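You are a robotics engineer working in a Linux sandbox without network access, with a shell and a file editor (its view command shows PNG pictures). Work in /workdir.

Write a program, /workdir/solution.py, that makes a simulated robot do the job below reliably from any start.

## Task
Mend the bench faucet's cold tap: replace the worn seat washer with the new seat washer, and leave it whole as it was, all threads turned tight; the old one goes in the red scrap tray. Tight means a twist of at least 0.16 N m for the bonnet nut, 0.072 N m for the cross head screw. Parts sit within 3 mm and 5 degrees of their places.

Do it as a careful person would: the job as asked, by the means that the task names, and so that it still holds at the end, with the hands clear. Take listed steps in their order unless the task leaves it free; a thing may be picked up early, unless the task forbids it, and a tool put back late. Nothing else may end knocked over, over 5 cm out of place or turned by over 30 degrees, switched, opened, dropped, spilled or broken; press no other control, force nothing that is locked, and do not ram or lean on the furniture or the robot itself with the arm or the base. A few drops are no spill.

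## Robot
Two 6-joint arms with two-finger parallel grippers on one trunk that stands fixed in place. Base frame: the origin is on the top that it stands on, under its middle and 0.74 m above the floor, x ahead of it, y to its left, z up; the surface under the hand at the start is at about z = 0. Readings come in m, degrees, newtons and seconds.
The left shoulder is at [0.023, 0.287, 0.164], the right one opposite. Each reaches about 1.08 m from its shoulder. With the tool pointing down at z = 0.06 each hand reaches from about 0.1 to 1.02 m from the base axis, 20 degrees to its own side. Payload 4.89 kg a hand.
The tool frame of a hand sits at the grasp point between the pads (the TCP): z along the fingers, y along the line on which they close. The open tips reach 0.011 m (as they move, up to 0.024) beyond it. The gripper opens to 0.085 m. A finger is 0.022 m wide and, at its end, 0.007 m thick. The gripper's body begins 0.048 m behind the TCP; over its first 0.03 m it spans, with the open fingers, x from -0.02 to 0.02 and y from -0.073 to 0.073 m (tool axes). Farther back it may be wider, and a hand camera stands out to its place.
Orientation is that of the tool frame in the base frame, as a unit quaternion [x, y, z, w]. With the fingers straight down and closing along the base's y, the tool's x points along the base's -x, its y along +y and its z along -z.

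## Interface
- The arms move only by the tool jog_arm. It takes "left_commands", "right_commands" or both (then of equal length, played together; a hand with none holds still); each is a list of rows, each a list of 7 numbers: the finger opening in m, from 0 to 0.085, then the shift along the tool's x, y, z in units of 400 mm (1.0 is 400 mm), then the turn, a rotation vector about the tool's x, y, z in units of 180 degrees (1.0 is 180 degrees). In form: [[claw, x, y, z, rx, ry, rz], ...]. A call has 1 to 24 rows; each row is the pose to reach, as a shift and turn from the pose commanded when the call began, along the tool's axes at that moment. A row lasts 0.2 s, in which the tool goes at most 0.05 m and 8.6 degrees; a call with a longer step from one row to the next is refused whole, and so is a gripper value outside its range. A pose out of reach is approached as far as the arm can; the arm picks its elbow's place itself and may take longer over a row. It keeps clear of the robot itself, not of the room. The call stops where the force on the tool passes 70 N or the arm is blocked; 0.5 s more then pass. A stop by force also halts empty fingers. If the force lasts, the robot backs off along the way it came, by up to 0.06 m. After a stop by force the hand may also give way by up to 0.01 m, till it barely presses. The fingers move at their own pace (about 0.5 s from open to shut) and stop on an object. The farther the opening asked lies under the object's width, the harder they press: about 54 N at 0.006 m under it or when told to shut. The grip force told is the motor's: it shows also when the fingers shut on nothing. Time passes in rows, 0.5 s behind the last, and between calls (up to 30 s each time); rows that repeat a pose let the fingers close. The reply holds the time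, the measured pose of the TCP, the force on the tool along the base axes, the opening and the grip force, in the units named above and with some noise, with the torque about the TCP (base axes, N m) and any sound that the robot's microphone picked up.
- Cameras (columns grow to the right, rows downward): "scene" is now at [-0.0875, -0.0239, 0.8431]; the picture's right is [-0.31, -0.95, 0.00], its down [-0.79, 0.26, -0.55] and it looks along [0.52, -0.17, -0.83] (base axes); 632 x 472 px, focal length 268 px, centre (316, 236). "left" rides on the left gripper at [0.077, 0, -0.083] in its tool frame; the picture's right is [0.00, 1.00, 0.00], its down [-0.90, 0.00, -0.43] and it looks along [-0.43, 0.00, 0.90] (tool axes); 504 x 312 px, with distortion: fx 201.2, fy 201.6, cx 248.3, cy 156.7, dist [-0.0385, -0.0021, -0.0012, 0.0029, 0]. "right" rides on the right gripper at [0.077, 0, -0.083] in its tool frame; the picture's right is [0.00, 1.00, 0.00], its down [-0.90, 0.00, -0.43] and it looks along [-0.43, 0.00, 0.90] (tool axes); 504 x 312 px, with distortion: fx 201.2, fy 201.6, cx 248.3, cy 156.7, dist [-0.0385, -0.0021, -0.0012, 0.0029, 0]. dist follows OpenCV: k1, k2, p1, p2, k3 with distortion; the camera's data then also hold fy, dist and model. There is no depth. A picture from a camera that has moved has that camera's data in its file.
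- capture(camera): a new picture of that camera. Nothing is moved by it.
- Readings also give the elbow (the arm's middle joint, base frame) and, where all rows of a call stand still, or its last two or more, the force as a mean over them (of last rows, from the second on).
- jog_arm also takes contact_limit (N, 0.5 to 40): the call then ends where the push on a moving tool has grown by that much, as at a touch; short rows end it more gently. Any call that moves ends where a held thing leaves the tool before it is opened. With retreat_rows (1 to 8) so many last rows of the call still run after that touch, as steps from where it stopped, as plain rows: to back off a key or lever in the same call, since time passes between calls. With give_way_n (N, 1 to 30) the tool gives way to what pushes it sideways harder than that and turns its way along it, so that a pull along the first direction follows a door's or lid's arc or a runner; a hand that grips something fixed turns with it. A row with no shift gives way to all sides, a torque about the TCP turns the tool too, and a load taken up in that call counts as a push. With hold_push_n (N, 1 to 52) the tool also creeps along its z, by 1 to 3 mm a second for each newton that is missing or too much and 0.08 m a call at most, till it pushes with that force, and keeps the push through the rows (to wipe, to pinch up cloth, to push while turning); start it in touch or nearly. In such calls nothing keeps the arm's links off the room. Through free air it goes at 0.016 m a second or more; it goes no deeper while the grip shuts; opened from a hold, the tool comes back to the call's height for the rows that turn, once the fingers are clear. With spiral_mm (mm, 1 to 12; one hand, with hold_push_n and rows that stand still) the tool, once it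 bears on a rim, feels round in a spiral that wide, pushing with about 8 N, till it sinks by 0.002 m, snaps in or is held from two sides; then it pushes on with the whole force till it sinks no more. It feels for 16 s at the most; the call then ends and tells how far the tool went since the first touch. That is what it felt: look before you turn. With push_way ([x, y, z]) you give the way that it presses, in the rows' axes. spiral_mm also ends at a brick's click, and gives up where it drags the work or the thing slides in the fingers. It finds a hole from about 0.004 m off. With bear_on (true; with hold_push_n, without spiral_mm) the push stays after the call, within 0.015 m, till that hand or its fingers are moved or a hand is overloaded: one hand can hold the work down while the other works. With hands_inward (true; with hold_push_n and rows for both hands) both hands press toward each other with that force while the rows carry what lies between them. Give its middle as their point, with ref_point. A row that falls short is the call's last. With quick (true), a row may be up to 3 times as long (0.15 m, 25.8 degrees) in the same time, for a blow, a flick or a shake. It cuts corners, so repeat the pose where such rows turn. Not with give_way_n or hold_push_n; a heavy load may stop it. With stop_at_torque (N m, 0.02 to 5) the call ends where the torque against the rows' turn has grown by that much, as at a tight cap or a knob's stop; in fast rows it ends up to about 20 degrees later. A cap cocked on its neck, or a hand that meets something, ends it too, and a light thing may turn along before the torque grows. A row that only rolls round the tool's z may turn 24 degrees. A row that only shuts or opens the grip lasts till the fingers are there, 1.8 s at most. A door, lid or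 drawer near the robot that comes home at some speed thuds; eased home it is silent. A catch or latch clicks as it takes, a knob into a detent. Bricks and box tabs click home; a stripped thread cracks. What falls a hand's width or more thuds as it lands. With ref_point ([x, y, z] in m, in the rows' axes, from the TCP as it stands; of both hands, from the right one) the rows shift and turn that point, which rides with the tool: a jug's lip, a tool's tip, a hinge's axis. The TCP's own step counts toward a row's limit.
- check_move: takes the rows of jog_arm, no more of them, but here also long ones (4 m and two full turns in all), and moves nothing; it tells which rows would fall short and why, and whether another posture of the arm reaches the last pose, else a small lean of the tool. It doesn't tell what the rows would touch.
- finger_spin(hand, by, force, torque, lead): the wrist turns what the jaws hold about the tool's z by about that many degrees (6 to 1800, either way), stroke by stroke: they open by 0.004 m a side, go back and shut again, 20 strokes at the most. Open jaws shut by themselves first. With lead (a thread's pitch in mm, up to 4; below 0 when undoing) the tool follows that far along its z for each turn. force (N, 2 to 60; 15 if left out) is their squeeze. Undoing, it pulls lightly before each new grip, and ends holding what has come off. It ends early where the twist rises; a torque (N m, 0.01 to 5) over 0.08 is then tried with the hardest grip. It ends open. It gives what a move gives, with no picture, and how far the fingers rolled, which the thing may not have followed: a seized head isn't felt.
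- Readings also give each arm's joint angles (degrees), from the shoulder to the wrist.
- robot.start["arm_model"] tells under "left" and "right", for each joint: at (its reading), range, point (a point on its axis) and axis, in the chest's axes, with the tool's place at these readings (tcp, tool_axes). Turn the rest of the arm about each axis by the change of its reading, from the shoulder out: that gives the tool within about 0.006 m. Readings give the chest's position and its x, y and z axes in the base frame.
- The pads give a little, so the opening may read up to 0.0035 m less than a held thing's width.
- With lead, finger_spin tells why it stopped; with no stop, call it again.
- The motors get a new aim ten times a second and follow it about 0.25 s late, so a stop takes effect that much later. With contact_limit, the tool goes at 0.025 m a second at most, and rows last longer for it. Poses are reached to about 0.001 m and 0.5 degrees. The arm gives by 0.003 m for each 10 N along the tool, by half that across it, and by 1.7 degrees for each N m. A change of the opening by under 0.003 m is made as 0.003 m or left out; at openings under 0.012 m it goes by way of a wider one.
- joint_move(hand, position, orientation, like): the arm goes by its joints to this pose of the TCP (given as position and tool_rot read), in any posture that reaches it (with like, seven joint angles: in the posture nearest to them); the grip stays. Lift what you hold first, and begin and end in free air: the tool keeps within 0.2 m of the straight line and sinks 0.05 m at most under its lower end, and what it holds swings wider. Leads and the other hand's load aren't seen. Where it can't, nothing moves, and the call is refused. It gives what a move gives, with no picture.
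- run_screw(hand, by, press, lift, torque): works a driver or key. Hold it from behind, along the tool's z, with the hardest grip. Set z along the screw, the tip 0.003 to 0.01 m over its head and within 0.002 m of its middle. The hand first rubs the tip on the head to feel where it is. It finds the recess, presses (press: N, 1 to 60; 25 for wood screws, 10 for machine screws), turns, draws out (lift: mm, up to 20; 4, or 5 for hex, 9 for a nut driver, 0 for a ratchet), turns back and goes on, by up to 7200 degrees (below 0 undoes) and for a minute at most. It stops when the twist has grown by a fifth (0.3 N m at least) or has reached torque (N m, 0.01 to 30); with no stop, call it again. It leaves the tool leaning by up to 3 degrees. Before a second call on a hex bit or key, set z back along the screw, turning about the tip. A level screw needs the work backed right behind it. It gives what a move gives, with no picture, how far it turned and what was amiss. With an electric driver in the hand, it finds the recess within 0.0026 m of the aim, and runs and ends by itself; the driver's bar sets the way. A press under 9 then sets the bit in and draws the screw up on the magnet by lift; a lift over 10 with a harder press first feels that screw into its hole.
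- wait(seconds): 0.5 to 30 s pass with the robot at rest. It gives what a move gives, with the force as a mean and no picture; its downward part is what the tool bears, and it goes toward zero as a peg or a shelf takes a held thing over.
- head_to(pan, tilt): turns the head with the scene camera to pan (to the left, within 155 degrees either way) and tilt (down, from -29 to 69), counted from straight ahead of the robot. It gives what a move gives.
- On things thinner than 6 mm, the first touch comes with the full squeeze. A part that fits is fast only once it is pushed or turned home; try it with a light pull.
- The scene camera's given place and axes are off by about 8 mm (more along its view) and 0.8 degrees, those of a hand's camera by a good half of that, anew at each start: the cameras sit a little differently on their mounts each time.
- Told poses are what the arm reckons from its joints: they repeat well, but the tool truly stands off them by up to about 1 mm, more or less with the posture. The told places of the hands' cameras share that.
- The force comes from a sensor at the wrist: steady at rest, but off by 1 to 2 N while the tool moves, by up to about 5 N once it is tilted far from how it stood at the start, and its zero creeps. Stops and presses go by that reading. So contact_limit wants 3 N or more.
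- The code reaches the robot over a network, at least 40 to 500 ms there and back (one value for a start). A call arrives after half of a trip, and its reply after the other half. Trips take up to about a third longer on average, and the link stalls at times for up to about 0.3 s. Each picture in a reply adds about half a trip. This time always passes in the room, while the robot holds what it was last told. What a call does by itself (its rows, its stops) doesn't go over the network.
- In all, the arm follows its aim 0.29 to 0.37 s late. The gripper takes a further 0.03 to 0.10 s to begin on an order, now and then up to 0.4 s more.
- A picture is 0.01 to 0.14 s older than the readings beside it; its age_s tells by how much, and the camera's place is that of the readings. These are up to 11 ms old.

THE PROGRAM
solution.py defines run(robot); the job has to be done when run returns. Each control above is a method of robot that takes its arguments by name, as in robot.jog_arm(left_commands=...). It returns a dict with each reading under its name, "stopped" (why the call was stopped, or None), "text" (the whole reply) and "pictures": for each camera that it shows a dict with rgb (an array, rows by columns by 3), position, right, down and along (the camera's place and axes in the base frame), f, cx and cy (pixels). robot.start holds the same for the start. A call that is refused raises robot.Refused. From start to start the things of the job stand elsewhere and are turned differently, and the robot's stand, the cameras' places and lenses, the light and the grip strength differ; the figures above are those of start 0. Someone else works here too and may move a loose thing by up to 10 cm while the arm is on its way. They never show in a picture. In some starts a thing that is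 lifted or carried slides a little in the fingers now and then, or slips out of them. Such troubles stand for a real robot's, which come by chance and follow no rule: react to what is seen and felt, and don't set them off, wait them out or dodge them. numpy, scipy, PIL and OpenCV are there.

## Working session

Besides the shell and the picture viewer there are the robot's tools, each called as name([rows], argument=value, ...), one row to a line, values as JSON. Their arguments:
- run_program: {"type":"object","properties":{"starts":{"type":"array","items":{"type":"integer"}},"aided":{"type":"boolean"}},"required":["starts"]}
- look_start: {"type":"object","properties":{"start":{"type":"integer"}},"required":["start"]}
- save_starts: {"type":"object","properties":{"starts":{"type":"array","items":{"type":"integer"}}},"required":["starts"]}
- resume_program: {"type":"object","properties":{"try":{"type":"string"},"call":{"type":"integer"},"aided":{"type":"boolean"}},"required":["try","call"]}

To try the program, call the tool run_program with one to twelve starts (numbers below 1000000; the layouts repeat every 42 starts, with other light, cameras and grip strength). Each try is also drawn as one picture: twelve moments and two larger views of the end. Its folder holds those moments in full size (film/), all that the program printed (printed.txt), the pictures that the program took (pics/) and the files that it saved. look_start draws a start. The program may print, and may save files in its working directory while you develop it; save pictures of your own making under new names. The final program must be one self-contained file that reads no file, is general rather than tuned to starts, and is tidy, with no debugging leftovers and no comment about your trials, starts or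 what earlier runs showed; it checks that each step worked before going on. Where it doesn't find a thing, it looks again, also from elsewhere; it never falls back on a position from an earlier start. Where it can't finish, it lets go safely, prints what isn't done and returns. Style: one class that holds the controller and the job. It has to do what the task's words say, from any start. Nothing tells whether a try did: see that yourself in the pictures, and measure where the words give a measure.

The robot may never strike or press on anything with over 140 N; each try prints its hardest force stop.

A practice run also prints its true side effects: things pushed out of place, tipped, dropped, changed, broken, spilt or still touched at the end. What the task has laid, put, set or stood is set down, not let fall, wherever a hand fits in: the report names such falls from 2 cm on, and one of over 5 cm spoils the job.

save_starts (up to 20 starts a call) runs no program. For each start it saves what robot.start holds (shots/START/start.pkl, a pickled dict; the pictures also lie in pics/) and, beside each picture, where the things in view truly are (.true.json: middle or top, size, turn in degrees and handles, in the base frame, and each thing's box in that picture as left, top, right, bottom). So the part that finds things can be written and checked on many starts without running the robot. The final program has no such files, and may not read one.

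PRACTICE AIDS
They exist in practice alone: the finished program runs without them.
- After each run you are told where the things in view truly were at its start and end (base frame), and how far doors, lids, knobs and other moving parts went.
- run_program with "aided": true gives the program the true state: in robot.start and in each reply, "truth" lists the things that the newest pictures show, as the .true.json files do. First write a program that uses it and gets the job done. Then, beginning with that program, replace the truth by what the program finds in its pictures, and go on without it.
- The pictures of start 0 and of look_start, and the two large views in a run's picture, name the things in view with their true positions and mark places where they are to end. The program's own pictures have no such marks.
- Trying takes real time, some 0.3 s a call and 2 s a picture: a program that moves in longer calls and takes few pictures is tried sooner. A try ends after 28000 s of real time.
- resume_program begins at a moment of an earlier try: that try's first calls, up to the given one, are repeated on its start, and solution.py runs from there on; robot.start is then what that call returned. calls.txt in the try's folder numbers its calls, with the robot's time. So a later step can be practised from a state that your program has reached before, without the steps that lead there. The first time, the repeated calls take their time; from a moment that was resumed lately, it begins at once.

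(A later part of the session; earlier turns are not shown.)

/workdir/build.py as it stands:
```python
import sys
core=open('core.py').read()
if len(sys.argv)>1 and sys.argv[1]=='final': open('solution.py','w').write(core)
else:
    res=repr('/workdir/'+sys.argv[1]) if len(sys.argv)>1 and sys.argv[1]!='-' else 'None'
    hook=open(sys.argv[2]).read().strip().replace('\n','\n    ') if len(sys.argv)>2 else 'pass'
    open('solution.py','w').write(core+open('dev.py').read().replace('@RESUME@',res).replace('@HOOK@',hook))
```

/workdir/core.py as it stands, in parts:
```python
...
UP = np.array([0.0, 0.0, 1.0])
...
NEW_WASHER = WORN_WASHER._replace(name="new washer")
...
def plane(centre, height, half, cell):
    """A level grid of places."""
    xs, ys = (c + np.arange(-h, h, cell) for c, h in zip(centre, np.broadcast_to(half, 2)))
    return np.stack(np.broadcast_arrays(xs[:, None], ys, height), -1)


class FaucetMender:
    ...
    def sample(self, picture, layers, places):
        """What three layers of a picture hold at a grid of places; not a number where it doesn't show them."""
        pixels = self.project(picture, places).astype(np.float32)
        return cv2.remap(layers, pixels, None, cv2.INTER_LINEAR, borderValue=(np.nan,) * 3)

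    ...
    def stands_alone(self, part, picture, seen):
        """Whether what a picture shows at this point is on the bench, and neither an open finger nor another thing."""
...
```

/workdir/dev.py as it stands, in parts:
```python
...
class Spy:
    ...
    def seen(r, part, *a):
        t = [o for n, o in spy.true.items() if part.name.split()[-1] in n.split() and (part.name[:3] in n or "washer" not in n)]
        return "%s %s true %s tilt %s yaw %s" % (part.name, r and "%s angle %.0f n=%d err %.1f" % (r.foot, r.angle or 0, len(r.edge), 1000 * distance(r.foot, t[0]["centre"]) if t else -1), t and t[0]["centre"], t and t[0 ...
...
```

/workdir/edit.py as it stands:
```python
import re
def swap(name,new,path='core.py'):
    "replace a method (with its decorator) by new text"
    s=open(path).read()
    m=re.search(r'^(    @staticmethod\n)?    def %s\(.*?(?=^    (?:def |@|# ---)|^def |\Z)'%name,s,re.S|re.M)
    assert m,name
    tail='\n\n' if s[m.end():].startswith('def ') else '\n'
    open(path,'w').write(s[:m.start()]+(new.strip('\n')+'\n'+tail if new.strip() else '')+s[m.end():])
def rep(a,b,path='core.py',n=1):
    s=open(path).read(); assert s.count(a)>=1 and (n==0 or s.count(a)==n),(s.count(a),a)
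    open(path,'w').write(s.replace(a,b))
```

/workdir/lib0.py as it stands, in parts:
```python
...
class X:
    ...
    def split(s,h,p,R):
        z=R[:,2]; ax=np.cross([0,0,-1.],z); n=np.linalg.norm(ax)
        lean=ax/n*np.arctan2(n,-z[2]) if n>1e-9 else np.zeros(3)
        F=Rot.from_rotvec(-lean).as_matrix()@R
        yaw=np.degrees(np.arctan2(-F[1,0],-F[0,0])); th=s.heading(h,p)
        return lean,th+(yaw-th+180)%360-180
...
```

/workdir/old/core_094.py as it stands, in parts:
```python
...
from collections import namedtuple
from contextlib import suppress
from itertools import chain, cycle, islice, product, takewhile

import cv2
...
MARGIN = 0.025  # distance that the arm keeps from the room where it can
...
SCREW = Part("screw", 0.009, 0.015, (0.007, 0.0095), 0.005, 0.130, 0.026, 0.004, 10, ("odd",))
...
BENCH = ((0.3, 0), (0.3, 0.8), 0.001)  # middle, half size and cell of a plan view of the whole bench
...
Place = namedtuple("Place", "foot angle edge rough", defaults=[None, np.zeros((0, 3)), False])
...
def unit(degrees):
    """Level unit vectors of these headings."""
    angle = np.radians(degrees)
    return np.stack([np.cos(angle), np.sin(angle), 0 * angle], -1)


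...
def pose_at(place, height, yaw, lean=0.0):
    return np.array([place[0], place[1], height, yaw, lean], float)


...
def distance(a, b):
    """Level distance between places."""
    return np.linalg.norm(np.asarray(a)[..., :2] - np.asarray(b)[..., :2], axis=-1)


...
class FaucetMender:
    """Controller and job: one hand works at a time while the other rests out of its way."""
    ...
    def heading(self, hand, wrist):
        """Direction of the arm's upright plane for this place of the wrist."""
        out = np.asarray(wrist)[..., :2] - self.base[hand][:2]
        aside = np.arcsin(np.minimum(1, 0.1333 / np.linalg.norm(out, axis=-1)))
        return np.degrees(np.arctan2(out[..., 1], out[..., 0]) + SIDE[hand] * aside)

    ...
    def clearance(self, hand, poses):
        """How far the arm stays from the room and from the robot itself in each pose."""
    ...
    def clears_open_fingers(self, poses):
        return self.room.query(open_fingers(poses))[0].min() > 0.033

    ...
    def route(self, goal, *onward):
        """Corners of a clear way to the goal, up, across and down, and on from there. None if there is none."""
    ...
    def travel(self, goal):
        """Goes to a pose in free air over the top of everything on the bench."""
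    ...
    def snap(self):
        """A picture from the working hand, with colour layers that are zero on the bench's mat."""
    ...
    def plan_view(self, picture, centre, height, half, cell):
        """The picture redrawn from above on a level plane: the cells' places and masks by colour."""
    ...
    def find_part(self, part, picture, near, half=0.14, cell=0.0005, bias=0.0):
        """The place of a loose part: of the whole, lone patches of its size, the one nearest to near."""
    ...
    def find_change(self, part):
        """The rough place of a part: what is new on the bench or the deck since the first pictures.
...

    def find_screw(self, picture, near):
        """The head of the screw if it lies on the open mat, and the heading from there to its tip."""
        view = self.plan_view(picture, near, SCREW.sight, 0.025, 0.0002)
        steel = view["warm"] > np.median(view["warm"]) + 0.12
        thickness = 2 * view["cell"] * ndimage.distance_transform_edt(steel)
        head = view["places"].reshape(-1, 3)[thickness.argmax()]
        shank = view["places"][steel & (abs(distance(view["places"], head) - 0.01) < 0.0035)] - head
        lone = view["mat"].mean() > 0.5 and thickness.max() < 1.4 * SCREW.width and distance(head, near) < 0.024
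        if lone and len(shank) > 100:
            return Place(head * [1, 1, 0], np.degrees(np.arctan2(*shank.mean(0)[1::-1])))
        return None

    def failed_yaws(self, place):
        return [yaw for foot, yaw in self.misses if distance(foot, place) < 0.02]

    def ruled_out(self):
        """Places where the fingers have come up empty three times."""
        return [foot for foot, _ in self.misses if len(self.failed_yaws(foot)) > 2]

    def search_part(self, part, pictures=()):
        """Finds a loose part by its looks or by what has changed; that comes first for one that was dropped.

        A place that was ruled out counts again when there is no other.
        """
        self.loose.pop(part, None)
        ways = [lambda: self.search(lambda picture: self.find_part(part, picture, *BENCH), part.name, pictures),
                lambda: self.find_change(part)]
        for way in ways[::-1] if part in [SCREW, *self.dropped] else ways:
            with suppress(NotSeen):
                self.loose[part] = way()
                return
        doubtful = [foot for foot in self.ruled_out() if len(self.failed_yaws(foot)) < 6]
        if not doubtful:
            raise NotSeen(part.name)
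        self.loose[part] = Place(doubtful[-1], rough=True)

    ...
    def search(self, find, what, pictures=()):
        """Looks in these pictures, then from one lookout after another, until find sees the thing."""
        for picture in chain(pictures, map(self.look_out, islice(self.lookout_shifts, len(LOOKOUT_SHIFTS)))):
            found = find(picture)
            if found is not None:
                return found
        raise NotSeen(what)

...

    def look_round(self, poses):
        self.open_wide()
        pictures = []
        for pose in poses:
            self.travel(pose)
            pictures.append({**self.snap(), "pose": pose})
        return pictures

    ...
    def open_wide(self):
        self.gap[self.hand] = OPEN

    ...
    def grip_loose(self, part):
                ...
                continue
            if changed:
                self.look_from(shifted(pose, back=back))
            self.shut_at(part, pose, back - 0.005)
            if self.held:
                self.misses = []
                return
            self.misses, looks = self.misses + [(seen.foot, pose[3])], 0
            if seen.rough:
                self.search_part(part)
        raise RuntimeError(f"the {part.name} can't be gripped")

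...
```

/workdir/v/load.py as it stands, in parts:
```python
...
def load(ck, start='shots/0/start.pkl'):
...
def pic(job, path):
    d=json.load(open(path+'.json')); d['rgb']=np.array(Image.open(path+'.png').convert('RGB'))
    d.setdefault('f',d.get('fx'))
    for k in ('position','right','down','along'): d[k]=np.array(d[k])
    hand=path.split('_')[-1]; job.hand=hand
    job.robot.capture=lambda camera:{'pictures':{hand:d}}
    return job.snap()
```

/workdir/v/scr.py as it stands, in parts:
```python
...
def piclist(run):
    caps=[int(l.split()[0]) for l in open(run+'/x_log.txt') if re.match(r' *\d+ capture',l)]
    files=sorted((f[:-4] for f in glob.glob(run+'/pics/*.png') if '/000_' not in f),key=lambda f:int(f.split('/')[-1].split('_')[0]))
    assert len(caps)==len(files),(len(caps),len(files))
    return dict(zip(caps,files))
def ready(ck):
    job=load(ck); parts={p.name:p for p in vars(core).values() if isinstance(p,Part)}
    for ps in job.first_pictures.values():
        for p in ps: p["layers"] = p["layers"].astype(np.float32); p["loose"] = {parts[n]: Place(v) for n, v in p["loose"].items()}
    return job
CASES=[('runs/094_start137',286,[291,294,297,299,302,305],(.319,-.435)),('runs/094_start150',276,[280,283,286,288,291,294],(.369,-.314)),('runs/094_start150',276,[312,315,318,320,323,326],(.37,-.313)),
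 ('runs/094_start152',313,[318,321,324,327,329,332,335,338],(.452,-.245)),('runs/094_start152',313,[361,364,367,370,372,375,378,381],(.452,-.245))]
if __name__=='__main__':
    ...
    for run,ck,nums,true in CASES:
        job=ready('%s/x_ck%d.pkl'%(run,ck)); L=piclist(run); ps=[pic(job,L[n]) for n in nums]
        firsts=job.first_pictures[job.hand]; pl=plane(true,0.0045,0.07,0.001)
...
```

View /workdir/v/o.png

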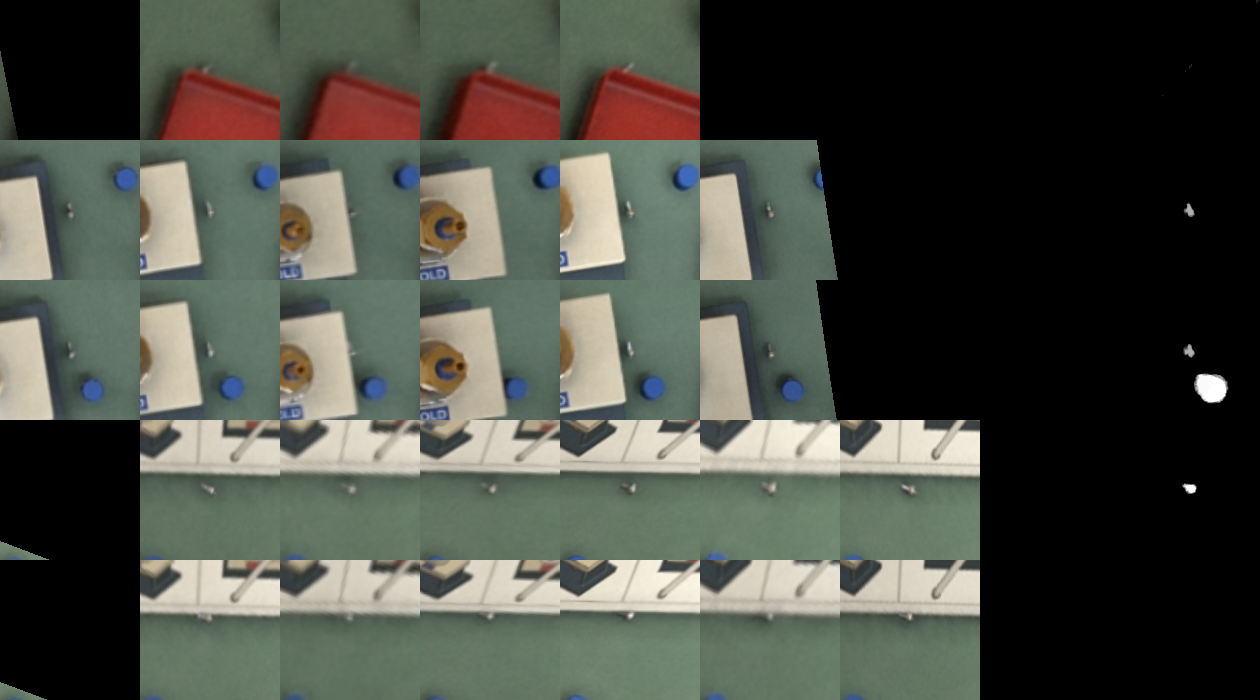

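```bash
cd /workdir && cat > v/scr2.py <<'E'
import sys; sys.path.insert(0,'v')
from scr import *
rows=[]
for run,ck,true,lo,hi in [('runs/094_start137',286,(.319,-.435),306,386),('runs/094_start150',276,(.37,-.313),359,999),('runs/094_start152',313,(.464,-.245),382,999)]:
    job=ready('%s/x_ck%d.pkl'%(run,ck)); L=piclist(run)
    nums=[int(l.split()[0]) for l in open(run+'/x_log.txt') if 'capture snap<look_out' in l]; nums=[n for n in nums if lo<n<hi][:10]
    ps=[pic(job,L[n]) for n in nums]; pl=plane(true,0.0045,0.06,0.001)
    t=[np.nan_to_num(job.sample(p,p['rgb'].astype(np.float32),pl)) for p in ps]; t+=[t[0]*0]*(10-len(t))
    rows.append(np.hstack([x[::-1,::-1] for x in t]))
    t=[np.nan_to_num(job.sample(p,p['layers'],pl))[...,:1].repeat(3,2)*800+80 for p in ps]; t+=[t[0]*0]*(10-len(t))
    rows.append(np.hstack([x[::-1,::-1] for x in t]).clip(0,255))
Image.fromarray(np.vstack(rows).astype(np.uint8)).save('v/o.png')
E
python v/scr2.py
```

```text
(no output)
```

View /workdir/v/o.png

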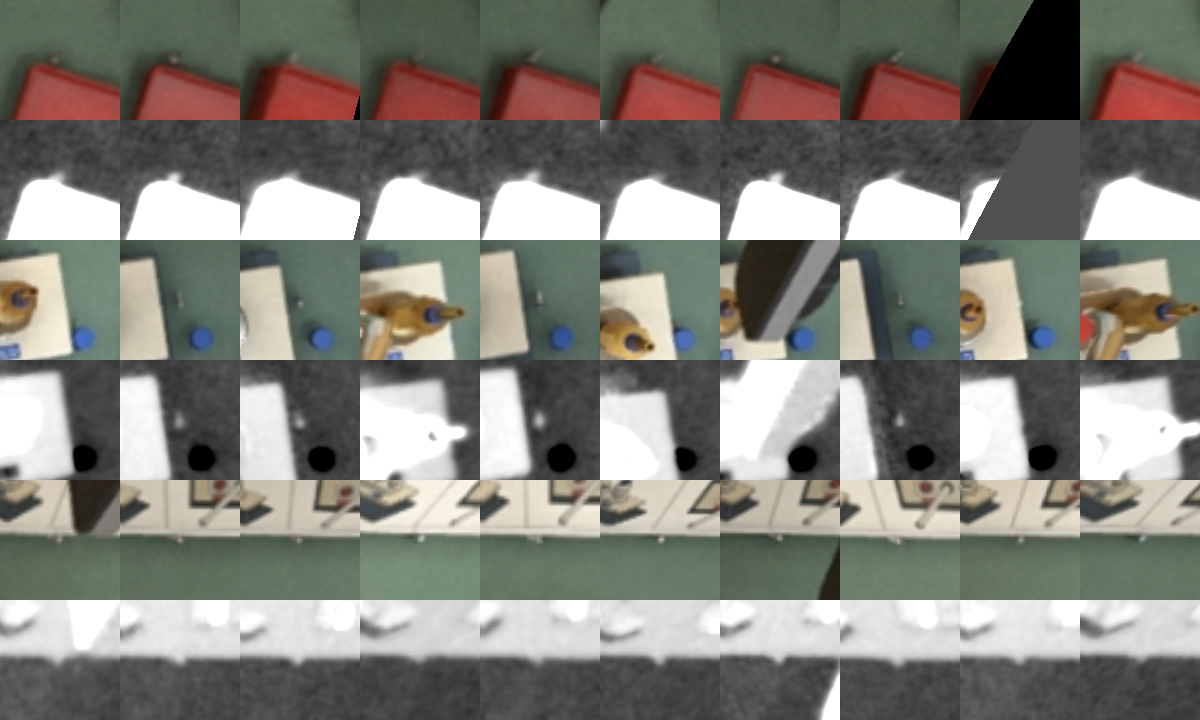

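```bash
cd /workdir && python - <<'E'
from edit import *
swap('find_screw','''
    def find_screw(self, picture, near):
        """The head of the screw if it lies on the mat, and the heading from there to its tip."""
        view = self.plan_view(picture, near, SCREW.sight, 0.04, 0.0002)
        places, depth = view["places"], lambda mask: view["cell"] * ndimage.distance_transform_edt(mask)
        if view["mat"].mean() < 0.25:
            return None
        steel = view["warm"] > np.median(view["warm"][view["mat"]]) + 0.12
        bulk = depth(steel) > 0.7 * SCREW.width
        if bulk.any():
            steel &= depth(~bulk) > 0.8 * SCREW.width
        radius = depth(steel) * (distance(places, near) < 0.025)
        head = places.reshape(-1, 3)[radius.argmax()]
        shank = places[steel & (abs(distance(places, head) - 0.01) < 0.0035)] - head
        if radius.max() > 0.3 * SCREW.width and len(shank) > 100 and np.linalg.norm(shank.mean(0)) > 0.005:
            return Place(head * [1, 1, 0], np.degrees(np.arctan2(*shank.mean(0)[1::-1])))
        return None
''')
rep('''        ways = [lambda: self.search(lambda picture: self.find_part(part, picture, *BENCH), part.name, pictures),
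                lambda: self.find_change(part)]
        for way in ways[::-1] if part in [SCREW, *self.dropped] else ways:
''','''        by_looks = partial(self.search, lambda picture: self.find_part(part, picture, *BENCH), part.name)
        ways = [partial(by_looks, pictures), partial(by_looks, self.look_low())]
        ways.insert(0 if part in [SCREW, *self.dropped] else 1, partial(self.find_change, part))
        for way in ways:
''')
rep('from contextlib import suppress\n','from contextlib import suppress\nfrom functools import partial\n')
rep('''    def look_round(self, poses):''','''    def look_low(self):
        """Pictures from low over the bench wherever the arm has room, from the tap outward."""
        self.open_wide()
        for spot in sorted(plane(self.tap, 0, 0.405, 0.09).reshape(-1, 3), key=partial(distance, self.tap)):
            pose = pose_at(spot, 0.11, self.heading(self.hand, spot))
            if self.clearance(self.hand, pose)[0] > MARGIN and self.clears_open_fingers(pose) and self.route(pose):
                self.travel(pose)
                yield self.snap()

    def look_round(self, poses):''')
rep('''            if seen.rough:
                self.search_part(part)
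        raise RuntimeError(f"the {part.name} can't be gripped")''','''            if seen is before:
                self.search_part(part)
        raise RuntimeError(f"the {part.name} can't be gripped")''')
E
cat > v/scr3.py <<'E'
import sys, importlib.util; sys.path.insert(0,'v')
from scr import *
spec=importlib.util.spec_from_file_location('oldc','old/core_094.py'); oldc=importlib.util.module_from_spec(spec); spec.loader.exec_module(oldc)
tiles=[]
for run in sorted(glob.glob('runs/0[5-9]*')):
    try: lines=open(run+'/x_log.txt').read().split('\n')
    except: continue
    hits=[(int(lines[i-1].split()[0]),l) for i,l in enumerate(lines) if '~find_screw' in l and ' capture ' in lines[i-1]]
    cks=glob.glob(run+'/x_ck*.pkl')
    if not hits or not cks: continue
    try: L=piclist(run); job=load(cks[0])
    except Exception as e: print(run,'skip',str(e)[:40]); continue
    for n,l in hits:
        true=np.array(eval(re.search(r'true (\[.*?\])',l)[1])); p=pic(job,L[n])
        if distance(p['position'],true)>0.2: continue
        a=oldc.FaucetMender.find_screw(job,p,true); b=job.find_screw(p,true)
        f=lambda r: r and "%.1f %4.0f"%(1000*distance(r.foot,true),r.angle)
        print(run[5:],n,f(a),'|',f(b))
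        pl=plane(true,0.004,0.025,0.0004); t=np.ascontiguousarray(np.nan_to_num(job.sample(p,p['rgb'].astype(np.float32),pl)).astype(np.uint8))
        if b:
            px=lambda q:tuple(((q-pl[0,0])[1::-1]/0.0004).astype(int).tolist()); cv2.line(t,px(b.foot),px(b.foot+0.02*unit(b.angle)),(255,0,255),1)
        tiles.append(t[:124,:124])
tiles+=[tiles[0]*0]*(-len(tiles)%10)
Image.fromarray(np.vstack([np.hstack(tiles[i:i+10]) for i in range(0,len(tiles),10)])).save('v/o.png')
E
python v/scr3.py | paste - - | column -t | cut -c1-150
```

```text
bash: column: command not found
```

View /workdir/v/o.png

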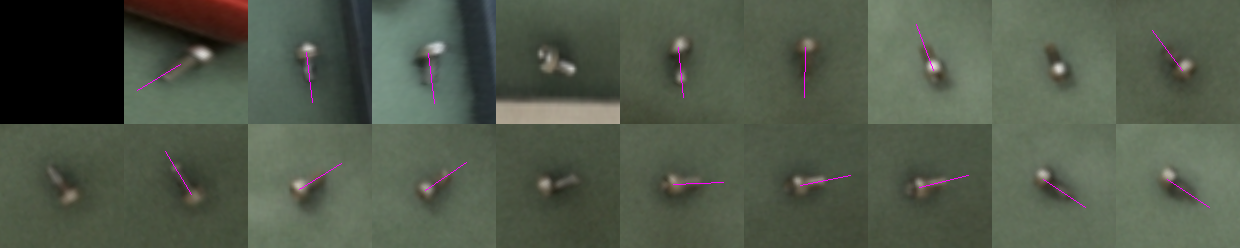

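```bash
cd /workdir && cat >> v/scr3.py <<'E'
E
python - <<'E'
import re
s=open('/workdir/v/scr3.py').read()
s=s.replace("        tiles.append(t[:124,:124])","        tiles.append(t[:124,:124]); v=job.plan_view(p,true,0.004,0.025,0.0004); w=v['warm']-np.median(v['warm']); m=(np.dstack([w,w,w*(w<0.12)])*600+50).clip(0,255).astype(np.uint8); tiles[-1]=np.vstack([tiles[-1],m[:124,:124]])")
open('/workdir/v/scr3.py','w').write(s)
E
python v/scr3.py
```

```text
runs/052_start2 skip (185, 0)
runs/054_start3 skip (14, 0)
runs/055_start3 skip (17, 0)
runs/057_start1 skip (21, 0)
runs/072_start9 skip (126, 0)
runs/079_start120 skip (50, 0)
094_start137 413 None | None
094_start137 418 None | 2.6  -59
094_start150 299 4.3    7 | 4.3    7
094_start150 331 4.3    5 | 4.3    6
094_start152 344 None | None
094_start153 418 6.0    4 | 6.0    5
094_start153 442 5.6   -1 | 5.8   -1
094_start153 465 3.8 -158 | 3.7 -160
094_start153 485 4.4 -168 | None
094_start153 509 3.6 -143 | 3.6 -143
094_start153 514 None | None
094_start153 530 3.8 -148 | 3.8 -149
094_start153 553 4.6  123 | 4.6  123
094_start153 600 4.0  125 | 4.0  125
094_start153 624 None | None
094_start153 654 3.5   92 | 3.7   92
094_start153 659 2.6  102 | 2.2  101
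094_start153 675 4.0  104 | 4.2  104
094_start153 699 4.9   57 | 4.9   57
094_start153 731 5.1   56 | 5.1   56
```

View /workdir/v/o.png

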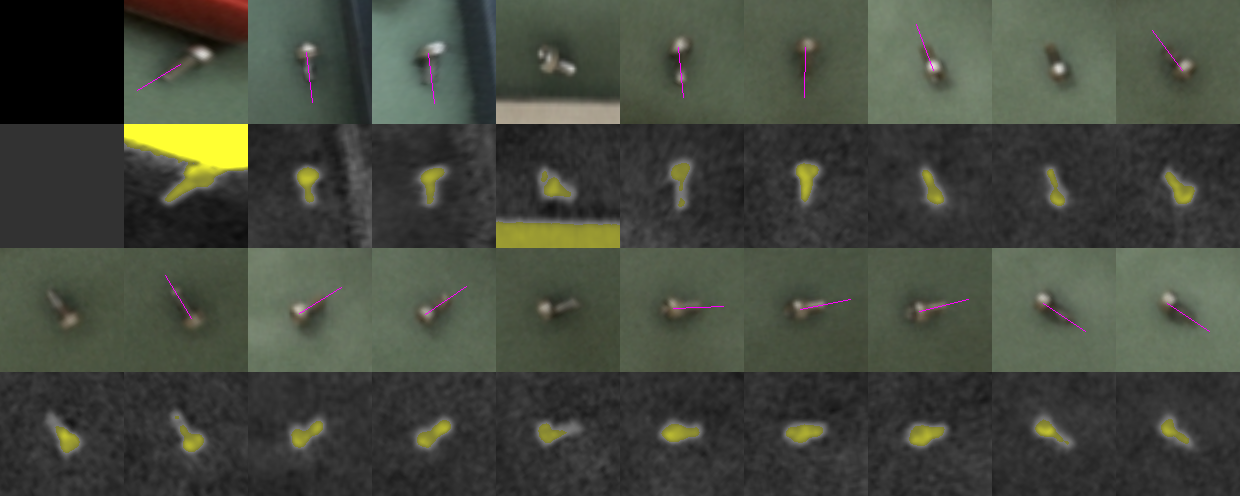

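```bash
cd /workdir && python - <<'E'
from edit import *
rep('np.median(view["warm"][view["mat"]]) + 0.12','np.median(view["warm"][view["mat"]]) + 0.09')
E
python v/scr3.py | grep -v skip | paste - -
```

```text
094_start137 413 None | None	094_start137 418 None | None
094_start150 299 4.3    7 | 4.2    9	094_start150 331 4.3    5 | 4.3   11
094_start152 344 None | 3.0   73	094_start153 418 6.0    4 | 6.2    4
094_start153 442 5.6   -1 | 5.8   -2	094_start153 465 3.8 -158 | 3.9 -158
094_start153 485 4.4 -168 | 4.1 -165	094_start153 509 3.6 -143 | 3.3 -141
094_start153 514 None | 3.8 -143	094_start153 530 3.8 -148 | 3.7 -147
094_start153 553 4.6  123 | 4.3  121	094_start153 600 4.0  125 | 3.8  125
094_start153 624 None | 4.8  101	094_start153 654 3.5   92 | 3.7   94
094_start153 659 2.6  102 | 2.6  102	094_start153 675 4.0  104 | 4.4  102
094_start153 699 4.9   57 | 5.3   57	094_start153 731 5.1   56 | 5.2   54
```

View /workdir/v/o.png

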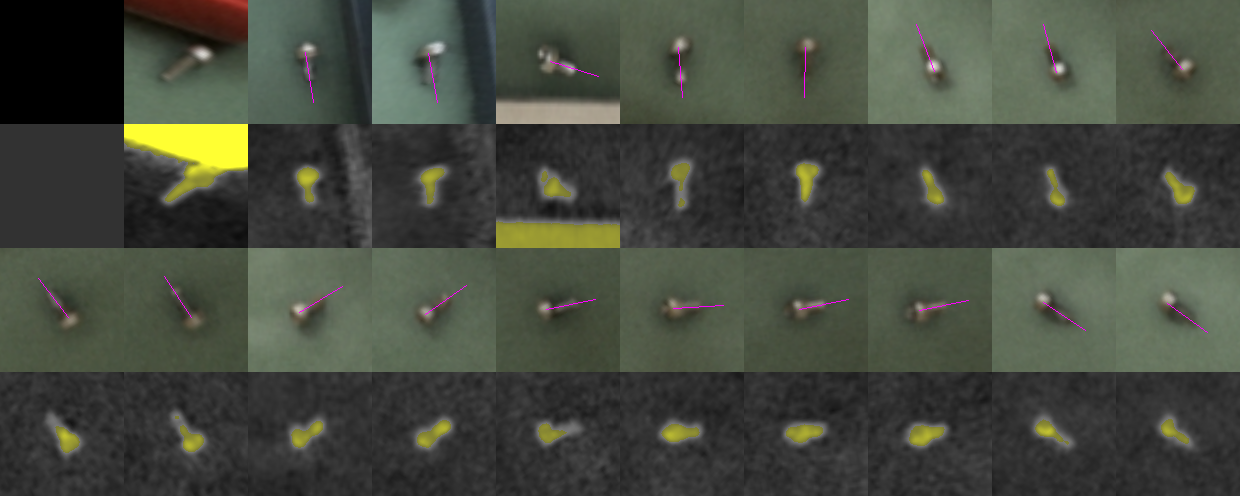

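```bash
cd /workdir && cat > hook_s2.py <<'E'
job.loose[NEW_WASHER] = Place(np.array(spy.true["new seat washer"]["centre"]) * [1, 1, 0])
job.todo[:] = [("fit the handle and its screw", "refit_handle", ()), ("tighten the screw", "tighten_screw", ())]
E
python build.py runs/094_start137/x_ck286.pkl hook_s2.py; grep -c . runs/094_start137/calls.txt; sed -n 284,288p runs/094_start137/calls.txt | cut -c1-100
```

```text
467
284 437.7 s jog_arm
285 439.5 s jog_arm
286 441.2 s jog_arm
287 442.1 s check_move
288 443.8 s jog_arm
```

resume_program(try="094_start137", call=286, aided=true)

```text
start 137: the program ran to its end; ended at 760 s after 278 calls; force stops 0; side effects: none; picture: runs/095_start137/film.png
truly, at the start (base frame, m): bench faucet middle [0.205, -0.166, 0.077], turned -78.0 degrees; fluted cold handle middle [0.244, -0.21, 0.116], turned -78.0 degrees; blue button cap middle [0.244, -0.21, 0.144], turned -78.0 degrees; scrap top [0.244, -0.456, 0.004], turned -108.0 degrees; short cross screwdriver middle [0.324, 0.135, 0.086], turned -90.0 degrees; faucet leaflet middle [0.515, -0.215, 0.133], turned -90.0 degrees; faucet parts board middle [0.263, 0.154, 0.03], turned -90.0 degrees
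truly, at the end (base frame, m): bench faucet middle [0.205, -0.166, 0.077], turned -78.0 degrees; fluted cold handle middle [0.244, -0.21, 0.116], turned 87.0 degrees; blue button cap middle [0.34, -0.34, 0.007], turned -78.0 degrees; scrap top [0.244, -0.456, 0.004], turned -108.0 degrees; red shop towel middle [0.223, -0.724, 0.018], its own corners [[0.179, -0.715, 0.001], [0.144, -0.782, 0.015], [0.262, -0.872, 0.003], [0.241, -0.597, 0.001]], 33% lying open
Stopped: the right arm has no clear way. Not done: fit the handle and its screw; tighten the screw.
```

```bash
cd /workdir && grep -v "check: short" runs/095_start137/x_log.txt | grep -E "look_low|~find|!!|==" | grep -v "None true" | cut -c1-150 | tail -50; tail -12 runs/095_start137/x_log.txt | cut -c1-250
```

```text
482  658.8 r   360.0  -250.1  229.2   -0.6  -0.2 F   0.2  -0.9   0.2 Tz -0.02 g 85.1  0N move<travel<look_low<search<search_part<search_fallen<replac 
483  661.8 r   470.5   104.5  208.8   40.3   0.1 F  -0.1  -0.8  -0.1 Tz -0.02 g 85.1  0N move<travel<look_low<search<search_part<search_fallen<replac 
484  663.3 r   470.5   104.7  109.5   40.3   0.1 F   0.3  -0.3  -0.1 Tz -0.01 g 85.1  0N move<travel<look_low<search<search_part<search_fallen<replac 
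485 capture snap<look_low<search<search_part<search_fallen<replace_screw
488  665.4 r   470.3   104.3  209.9   40.3  -0.0 F   0.2  -0.3  -1.0 Tz -0.01 g 85.1  0N move<travel<look_low<search<search_part<search_fallen<replac 
489  668.4 r   360.3  -249.7  228.7    3.8  -0.0 F   0.2   0.2  -0.4 Tz -0.02 g 85.1  0N move<travel<look_low<search<search_part<search_fallen<replac 
490  671.0 r   469.5  -525.5  208.3  -32.8  -0.0 F  -0.2  -0.1  -0.4 Tz -0.02 g 85.1  0N move<travel<look_low<search<search_part<search_fallen<replac 
491  672.5 r   469.7  -525.1  109.6  -32.8   0.1 F   0.7  -0.7   0.1 Tz  0.00 g 85.1  0N move<travel<look_low<search<search_part<search_fallen<replac 
492 capture snap<look_low<search<search_part<search_fallen<replace_screw
495  674.7 r   469.8  -525.1  209.3  -32.8   0.1 F   0.5   0.2  -0.3 Tz -0.02 g 85.1  0N move<travel<look_low<search<search_part<search_fallen<replac 
496  677.4 r   359.8  -249.7  229.7   37.4  -0.1 F   0.7  -0.6  -0.6 Tz -0.01 g 85.1  0N move<travel<look_low<search<search_part<search_fallen<replac 
497  681.2 r  -160.7  -165.9  209.8  107.6  -0.2 F   0.8  -0.8   0.1 Tz  0.01 g 85.1  0N move<travel<look_low<search<search_part<search_fallen<replac 
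498  682.7 r  -160.2  -165.4  110.9  107.5  -0.1 F   0.1  -0.6   0.5 Tz -0.01 g 85.1  0N move<travel<look_low<search<search_part<search_fallen<replac 
499 capture snap<look_low<search<search_part<search_fallen<replace_screw
502  684.8 r  -160.5  -165.3  209.7  107.5  -0.1 F   0.1  -0.6  -0.5 Tz -0.01 g 85.1  0N move<travel<look_low<search<search_part<search_fallen<replac 
503  686.4 r  -160.3  -255.1  209.5  114.2  -0.1 F   0.5  -0.2   0.0 Tz -0.01 g 85.1  0N move<travel<look_low<search<search_part<search_fallen<replac 
504  687.9 r  -160.9  -255.8  109.7  114.2   0.0 F   0.5  -0.6   0.5 Tz -0.01 g 85.1  0N move<travel<look_low<search<search_part<search_fallen<replac 
505 capture snap<look_low<search<search_part<search_fallen<replace_screw
508  690.0 r  -160.8  -255.4  209.4  114.3  -0.0 F   0.5  -0.1  -0.5 Tz -0.02 g 85.1  0N move<travel<look_low<search<search_part<search_fallen<replac 
509  692.0 r  -160.8   -75.1  209.2  103.6   0.0 F   0.4  -0.7  -0.1 Tz  0.00 g 85.1  0N move<travel<look_low<search<search_part<search_fallen<replac 
510  693.5 r  -160.9   -75.2  110.7  103.6   0.0 F   0.3  -0.1   0.2 Tz  0.00 g 85.1  0N move<travel<look_low<search<search_part<search_fallen<replac 
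511 capture snap<look_low<search<search_part<search_fallen<replace_screw
514  695.8 r  -160.9   -75.7  210.0  103.6   0.1 F   0.3  -0.6  -0.8 Tz -0.01 g 85.1  0N move<travel<look_low<search<search_part<search_fallen<replac 
515  699.6 r   359.7  -249.4  229.8   25.8   0.1 F  -0.1  -0.1  -0.2 Tz -0.01 g 85.1  0N move<travel<look_low<search<search_part<search_fallen<replac 
516  702.5 r   379.2  -614.8  209.3  -52.4  -0.1 F  -0.1  -0.4  -0.3 Tz  0.00 g 85.1  0N move<travel<look_low<search<search_part<search_fallen<replac 
517  704.1 r   379.8  -614.3  110.3  -52.3  -0.1 F   0.4  -0.4   0.4 Tz  0.00 g 85.1  0N move<travel<look_low<search<search_part<search_fallen<replac 
518 capture snap<look_low<search<search_part<search_fallen<replace_screw
521  706.2 r   379.8  -614.4  209.3  -52.3  -0.1 F   0.5  -0.6  -0.8 Tz -0.02 g 85.1  0N move<travel<look_low<search<search_part<search_fallen<replac 
522  710.1 r   359.3   -49.7  230.1   37.1   0.0 F   0.6  -0.6   0.1 Tz  0.00 g 85.1  0N move<travel<look_low<search<search_part<search_fallen<replac 
523  714.1 r  -160.5  -346.2  209.0  126.5   0.0 F   0.7   0.3  -0.3 Tz  0.00 g 85.1  0N move<travel<look_low<search<search_part<search_fallen<replac 
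524  715.6 r  -161.1  -345.9  109.6  126.5   0.1 F   0.5  -0.6   0.5 Tz  0.00 g 85.1  0N move<travel<look_low<search<search_part<search_fallen<replac 
525 capture snap<look_low<search<search_part<search_fallen<replace_screw
528  717.7 r  -160.2  -345.7  209.5  126.5   0.1 F  -0.3  -0.4  -0.8 Tz -0.01 g 85.1  0N move<travel<look_low<search<search_part<search_fallen<replac 
529  720.8 r   170.3   -63.3  209.8   84.2   0.2 F   0.3  -0.4  -0.2 Tz  0.01 g 85.1  0N move<travel<look_low<search<search_part<search_fallen<replac 
530  723.7 r   470.7   194.1  210.6   45.8  -0.3 F   0.4  -0.8  -0.3 Tz -0.01 g 85.1  0N move<travel<look_low<search<search_part<search_fallen<replac 
531  725.3 r   469.2   194.4  110.9   45.9   0.0 F   0.6  -0.6   0.2 Tz  0.01 g 85.1  0N move<travel<look_low<search<search_part<search_fallen<replac 
532 capture snap<look_low<search<search_part<search_fallen<replace_screw
535  727.4 r   469.5   194.2  210.2   45.9   0.0 F   0.7  -0.5  -0.7 Tz -0.02 g 85.1  0N move<travel<look_low<search<search_part<search_fallen<replac 
536  730.8 r   359.5  -250.2  229.3    1.7  -0.2 F   0.3  -0.1   0.2 Tz -0.01 g 85.1  0N move<travel<look_low<search<search_part<search_fallen<replac 
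537  733.7 r   469.8  -615.6  209.9  -42.5  -0.0 F   0.1   0.0  -0.4 Tz  0.00 g 85.1  0N move<travel<look_low<search<search_part<search_fallen<replac 
538  735.2 r   469.3  -615.4  109.9  -42.5  -0.1 F   0.1  -0.2   0.5 Tz  0.00 g 85.1  0N move<travel<look_low<search<search_part<search_fallen<replac 
539 capture snap<look_low<search<search_part<search_fallen<replace_screw
542  737.4 r   469.2  -615.3  209.6  -42.5  -0.1 F   0.2  -0.3  -0.3 Tz -0.01 g 85.1  0N move<travel<look_low<search<search_part<search_fallen<replac 
543  741.3 r   -70.4  -614.2  211.0 -158.6   0.1 F   0.3  -0.7  -0.3 Tz  0.00 g 85.1  0N move<travel<look_low<search<search_part<search_fallen<replac 
544  742.9 r   -70.8  -614.3  110.9 -158.4  -0.2 F   0.5  -0.6   0.5 Tz  0.00 g 85.1  0N move<travel<look_low<search<search_part<search_fallen<replac 
545 capture snap<look_low<search<search_part<search_fallen<replace_screw
548  744.9 r   -70.7  -614.5  210.0 -158.4  -0.3 F   0.3  -0.4  -0.4 Tz -0.01 g 85.1  0N move<travel<look_low<search<search_part<search_fallen<replac 
549  746.8 r  -160.9  -614.9  210.5 -165.4  -0.1 F   0.6  -0.4   0.0 Tz  0.01 g 85.1  0N move<travel<look_low<search<search_part<search_fallen<replac 
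550  748.3 r  -160.4  -614.9  110.2 -165.4  -0.1 F   0.1  -0.5   0.5 Tz  0.00 g 85.1  0N move<travel<look_low<search<search_part<search_fallen<replac 
551 capture snap<look_low<search<search_part<search_fallen<replace_screw
   ~find_part screw None true [0.319, -0.435, 0.004] tilt 77 yaw -148.0
558 capture snap<look_out<search<search_part<search_fallen<replace_screw
   ~find_part screw None true [0.319, -0.435, 0.004] tilt 77 yaw -148.0
559 capture snap<look_out<search<search_part<search_fallen<replace_screw
   ~find_part screw None true [0.319, -0.435, 0.004] tilt 77 yaw -148.0
560 capture snap<look_out<search<search_part<search_fallen<replace_screw
   ~find_part screw None true [0.319, -0.435, 0.004] tilt 77 yaw -148.0
561 capture snap<look_out<search<search_part<search_fallen<replace_screw
   ~find_part screw None true [0.319, -0.435, 0.004] tilt 77 yaw -148.0
562  753.1 r  -160.4  -614.9  110.3 -165.4  -0.1 F   0.3  -0.5   0.3 Tz  0.00 g 85.1  0N set_fingers<let_go_safely  
563  756.5 r  -160.1  -615.2  162.2 -165.3  -0.1 F   0.2  -0.4  -0.4 Tz -0.01 g 85.1  0N feel<let_go_safely  
564  759.8 r  -160.1  -614.7  210.2 -165.3  -0.1 F   0.4  -0.4  -0.8 Tz -0.01 g 85.1  0N feel<let_go_safely  
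```

```bash
cd /workdir && cat > v/scr4.py <<'E'
import sys; sys.path.insert(0,'v')
from scr import *
job=ready('runs/094_start137/x_ck286.pkl'); true=np.array((.319,-.435,0))
files=sorted((f[:-4] for f in glob.glob('runs/095_start137/pics/*right.png')),key=lambda f:int(f.split('/')[-1].split('_')[0]))
tiles=[]
for f in files:
    p=pic(job,f)
    if not (0.17<p['position'][2]<0.21 and distance(p['position'],true)<0.3): continue
    v=job.plan_view(p,true,0.004,0.05,0.0005)
    t=np.nan_to_num(job.sample(p,p['rgb'].astype(np.float32),v['places']))
    print(f,p['position'],job.stands_alone(SCREW,p,true+0.004*UP))
    tiles.append(np.vstack([t[::-1,::-1],np.dstack([v['odd'],v['mat'],v['odd']])[::-1,::-1]*200]))
Image.fromarray(np.hstack(tiles[:7]).astype(np.uint8)).save('v/o.png')
E
python v/scr4.py
```

```text
runs/095_start137/pics/331_right [ 0.322 -0.462  0.182] True
runs/095_start137/pics/426_right [ 0.308 -0.191  0.192] True
runs/095_start137/pics/432_right [ 0.303 -0.264  0.192] True
runs/095_start137/pics/444_right [ 0.215 -0.326  0.193] True
runs/095_start137/pics/457_right [ 0.303 -0.332  0.193] True
runs/095_start137/pics/483_right [ 0.23  -0.387  0.194] True
runs/095_start137/pics/495_right [ 0.311 -0.401  0.192] True
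runs/095_start137/pics/522_right [ 0.247 -0.462  0.193] True
runs/095_start137/pics/528_right [ 0.322 -0.475  0.193] True
runs/095_start137/pics/543_right [ 0.405 -0.484  0.193] True
runs/095_start137/pics/570_right [ 0.333 -0.554  0.193] True
runs/095_start137/pics/591_right [ 0.413 -0.564  0.193] True
```

View /workdir/v/o.png

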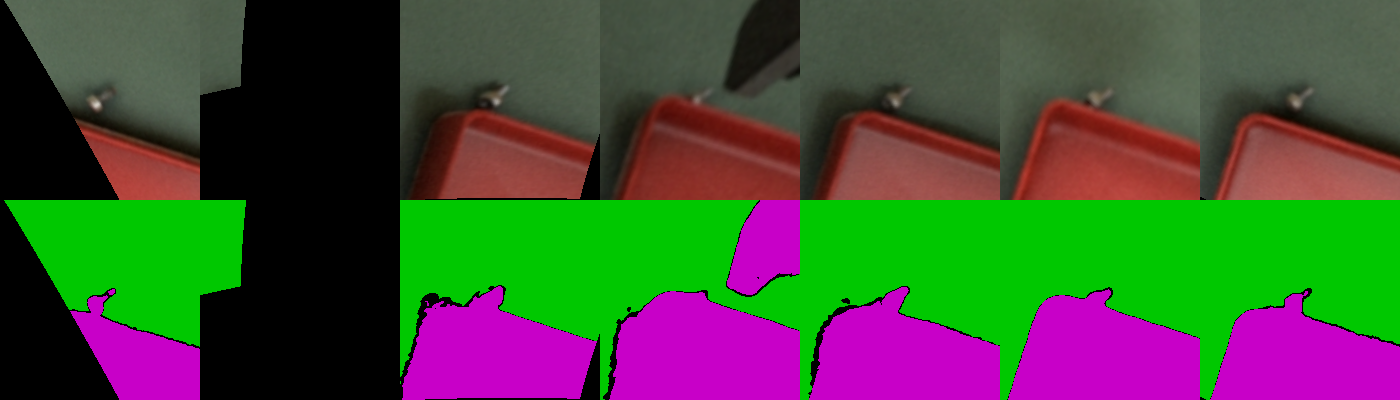

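```bash
cd /workdir && python - <<'E'
from edit import *
swap('find_screw','''
    def find_screw(self, picture, near, half=0.04, cell=0.0002):
        """The head of the screw on the mat, told from bulky things beside it, and the heading from there to its tip."""
        view = self.plan_view(picture, near, SCREW.sight, half, cell)
        places, depth = view["places"], lambda mask: cell * ndimage.distance_transform_edt(mask)
        steel = (view["warm"] > np.median(np.r_[0, view["warm"][view["mat"]]]) + 0.09) | ~view["shown"]
        slim = ndimage.binary_erosion(view["shown"]) & (depth(steel) < 0.7 * SCREW.width)
        steel &= depth(slim) > 0.8 * SCREW.width
        radius = depth(steel)
        heads = (radius > 0.3 * SCREW.width) & (radius == ndimage.maximum_filter(radius, round(0.03 / cell)))
        for head in sorted(places[heads & (view["warm"] < 0.45)], key=partial(distance, near)):
            away = distance(places, head)
            shank = places[steel & (abs(away - 0.01) < 0.0035)] - head
            lone = view["mat"][away < 0.02].mean() > 0.5 and steel[abs(away - 0.026) < 0.004].mean() < 0.01
            if lone and len(shank) > (0.002 / cell) ** 2 and self.stands_alone(SCREW, picture, head):
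                return Place(head * [1, 1, 0], np.degrees(np.arctan2(*shank.mean(0)[1::-1])))
        return None
''')
E
python v/scr3.py | grep -v skip | paste - -
cat > v/scr5.py <<'E'
import sys; sys.path.insert(0,'v')
from scr import *
from multiprocessing import Pool
def one(a):
    run,ck,true,lo=a
    job=ready(ck); true=np.r_[true,0]; job.loose[NEW_WASHER]=Place(np.array(job.true['new seat washer']['centre']))
    files=sorted((f[:-4] for f in glob.glob(run+'/pics/*t.png')),key=lambda f:int(f.split('/')[-1].split('_')[0]))
    out=[];n=0
    for f in files:
        if int(f.split('/')[-1].split('_')[0])<lo: continue
        p=pic(job,f); r=job.find_screw(p,*BENCH); n+=1
        if r:
            t=np.nan_to_num(job.sample(p,p['rgb'].astype(np.float32),plane(r.foot,0.004,0.04,0.0008)))[::-1,::-1]
            out.append((f,p['position'][2],r.foot,distance(r.foot,true),t[:100,:100]))
    return n,out
tiles=[]
for n,out in Pool(3).map(one,[('runs/095_start137','runs/094_start137/x_ck286.pkl',(.319,-.435),330),('runs/094_start150','runs/094_start150/x_ck276.pkl',(.369,-.314),305),('runs/094_start152','runs/094_start152/x_ck313.pkl',(.456,-.245),345)]):
    print(n,'pictures; true hits',[(f[-9:-6],round(z,2),round(1000*d)) for f,z,foot,d,t in out if d<0.015])
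    for f,z,foot,d,t in out:
        if d>=0.015: print('  false',f,round(z,2),foot); tiles.append(t)
if tiles:
    tiles+=[tiles[0]*0]*(-len(tiles)%12)
    Image.fromarray(np.vstack([np.hstack(tiles[i:i+12]) for i in range(0,len(tiles),12)]).astype(np.uint8)).save('v/o.png')
E
time python v/scr5.py | sed 's/np.float64//g'
```

```text
094_start137 413 None | None	094_start137 418 None | None
094_start150 299 4.3    7 | 4.2    9	094_start150 331 4.3    5 | 4.2   12
094_start152 344 None | 3.0   77	094_start153 418 6.0    4 | 6.0    4
094_start153 442 5.6   -1 | 5.8   -2	094_start153 465 3.8 -158 | 3.9 -158
094_start153 485 4.4 -168 | 4.1 -165	094_start153 509 3.6 -143 | 3.3 -141
094_start153 514 None | 3.8 -143	094_start153 530 3.8 -148 | 3.7 -147
094_start153 553 4.6  123 | 4.3  121	094_start153 600 4.0  125 | 3.8  125
094_start153 624 None | 4.6  103	094_start153 654 3.5   92 | 3.7   94
094_start153 659 2.6  102 | 2.6  102	094_start153 675 4.0  104 | 4.2  102
094_start153 699 4.9   57 | 5.3   57	094_start153 731 5.1   56 | 5.2   54
55 pictures; true hits [('331', (0.18), 2), ('495', (0.19), 1), ('522', (0.19), 2), ('528', (0.19), 3)]
30 pictures; true hits [('322', (0.41), 3), ('337', (0.31), 3), ('342', (0.17), 4), ('376', (0.17), 3), ('390', (0.41), 4), ('404', (0.31), 4)]
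27 pictures; true hits [('375', (0.31), 4), ('381', (0.31), 4), ('391', (0.15), 5)]
  false runs/094_start152/pics/420_right 0.31 [ 0.156 -0.366  0.   ]
real	0m18.753s
user	0m31.331s
sys	0m3.173s
```

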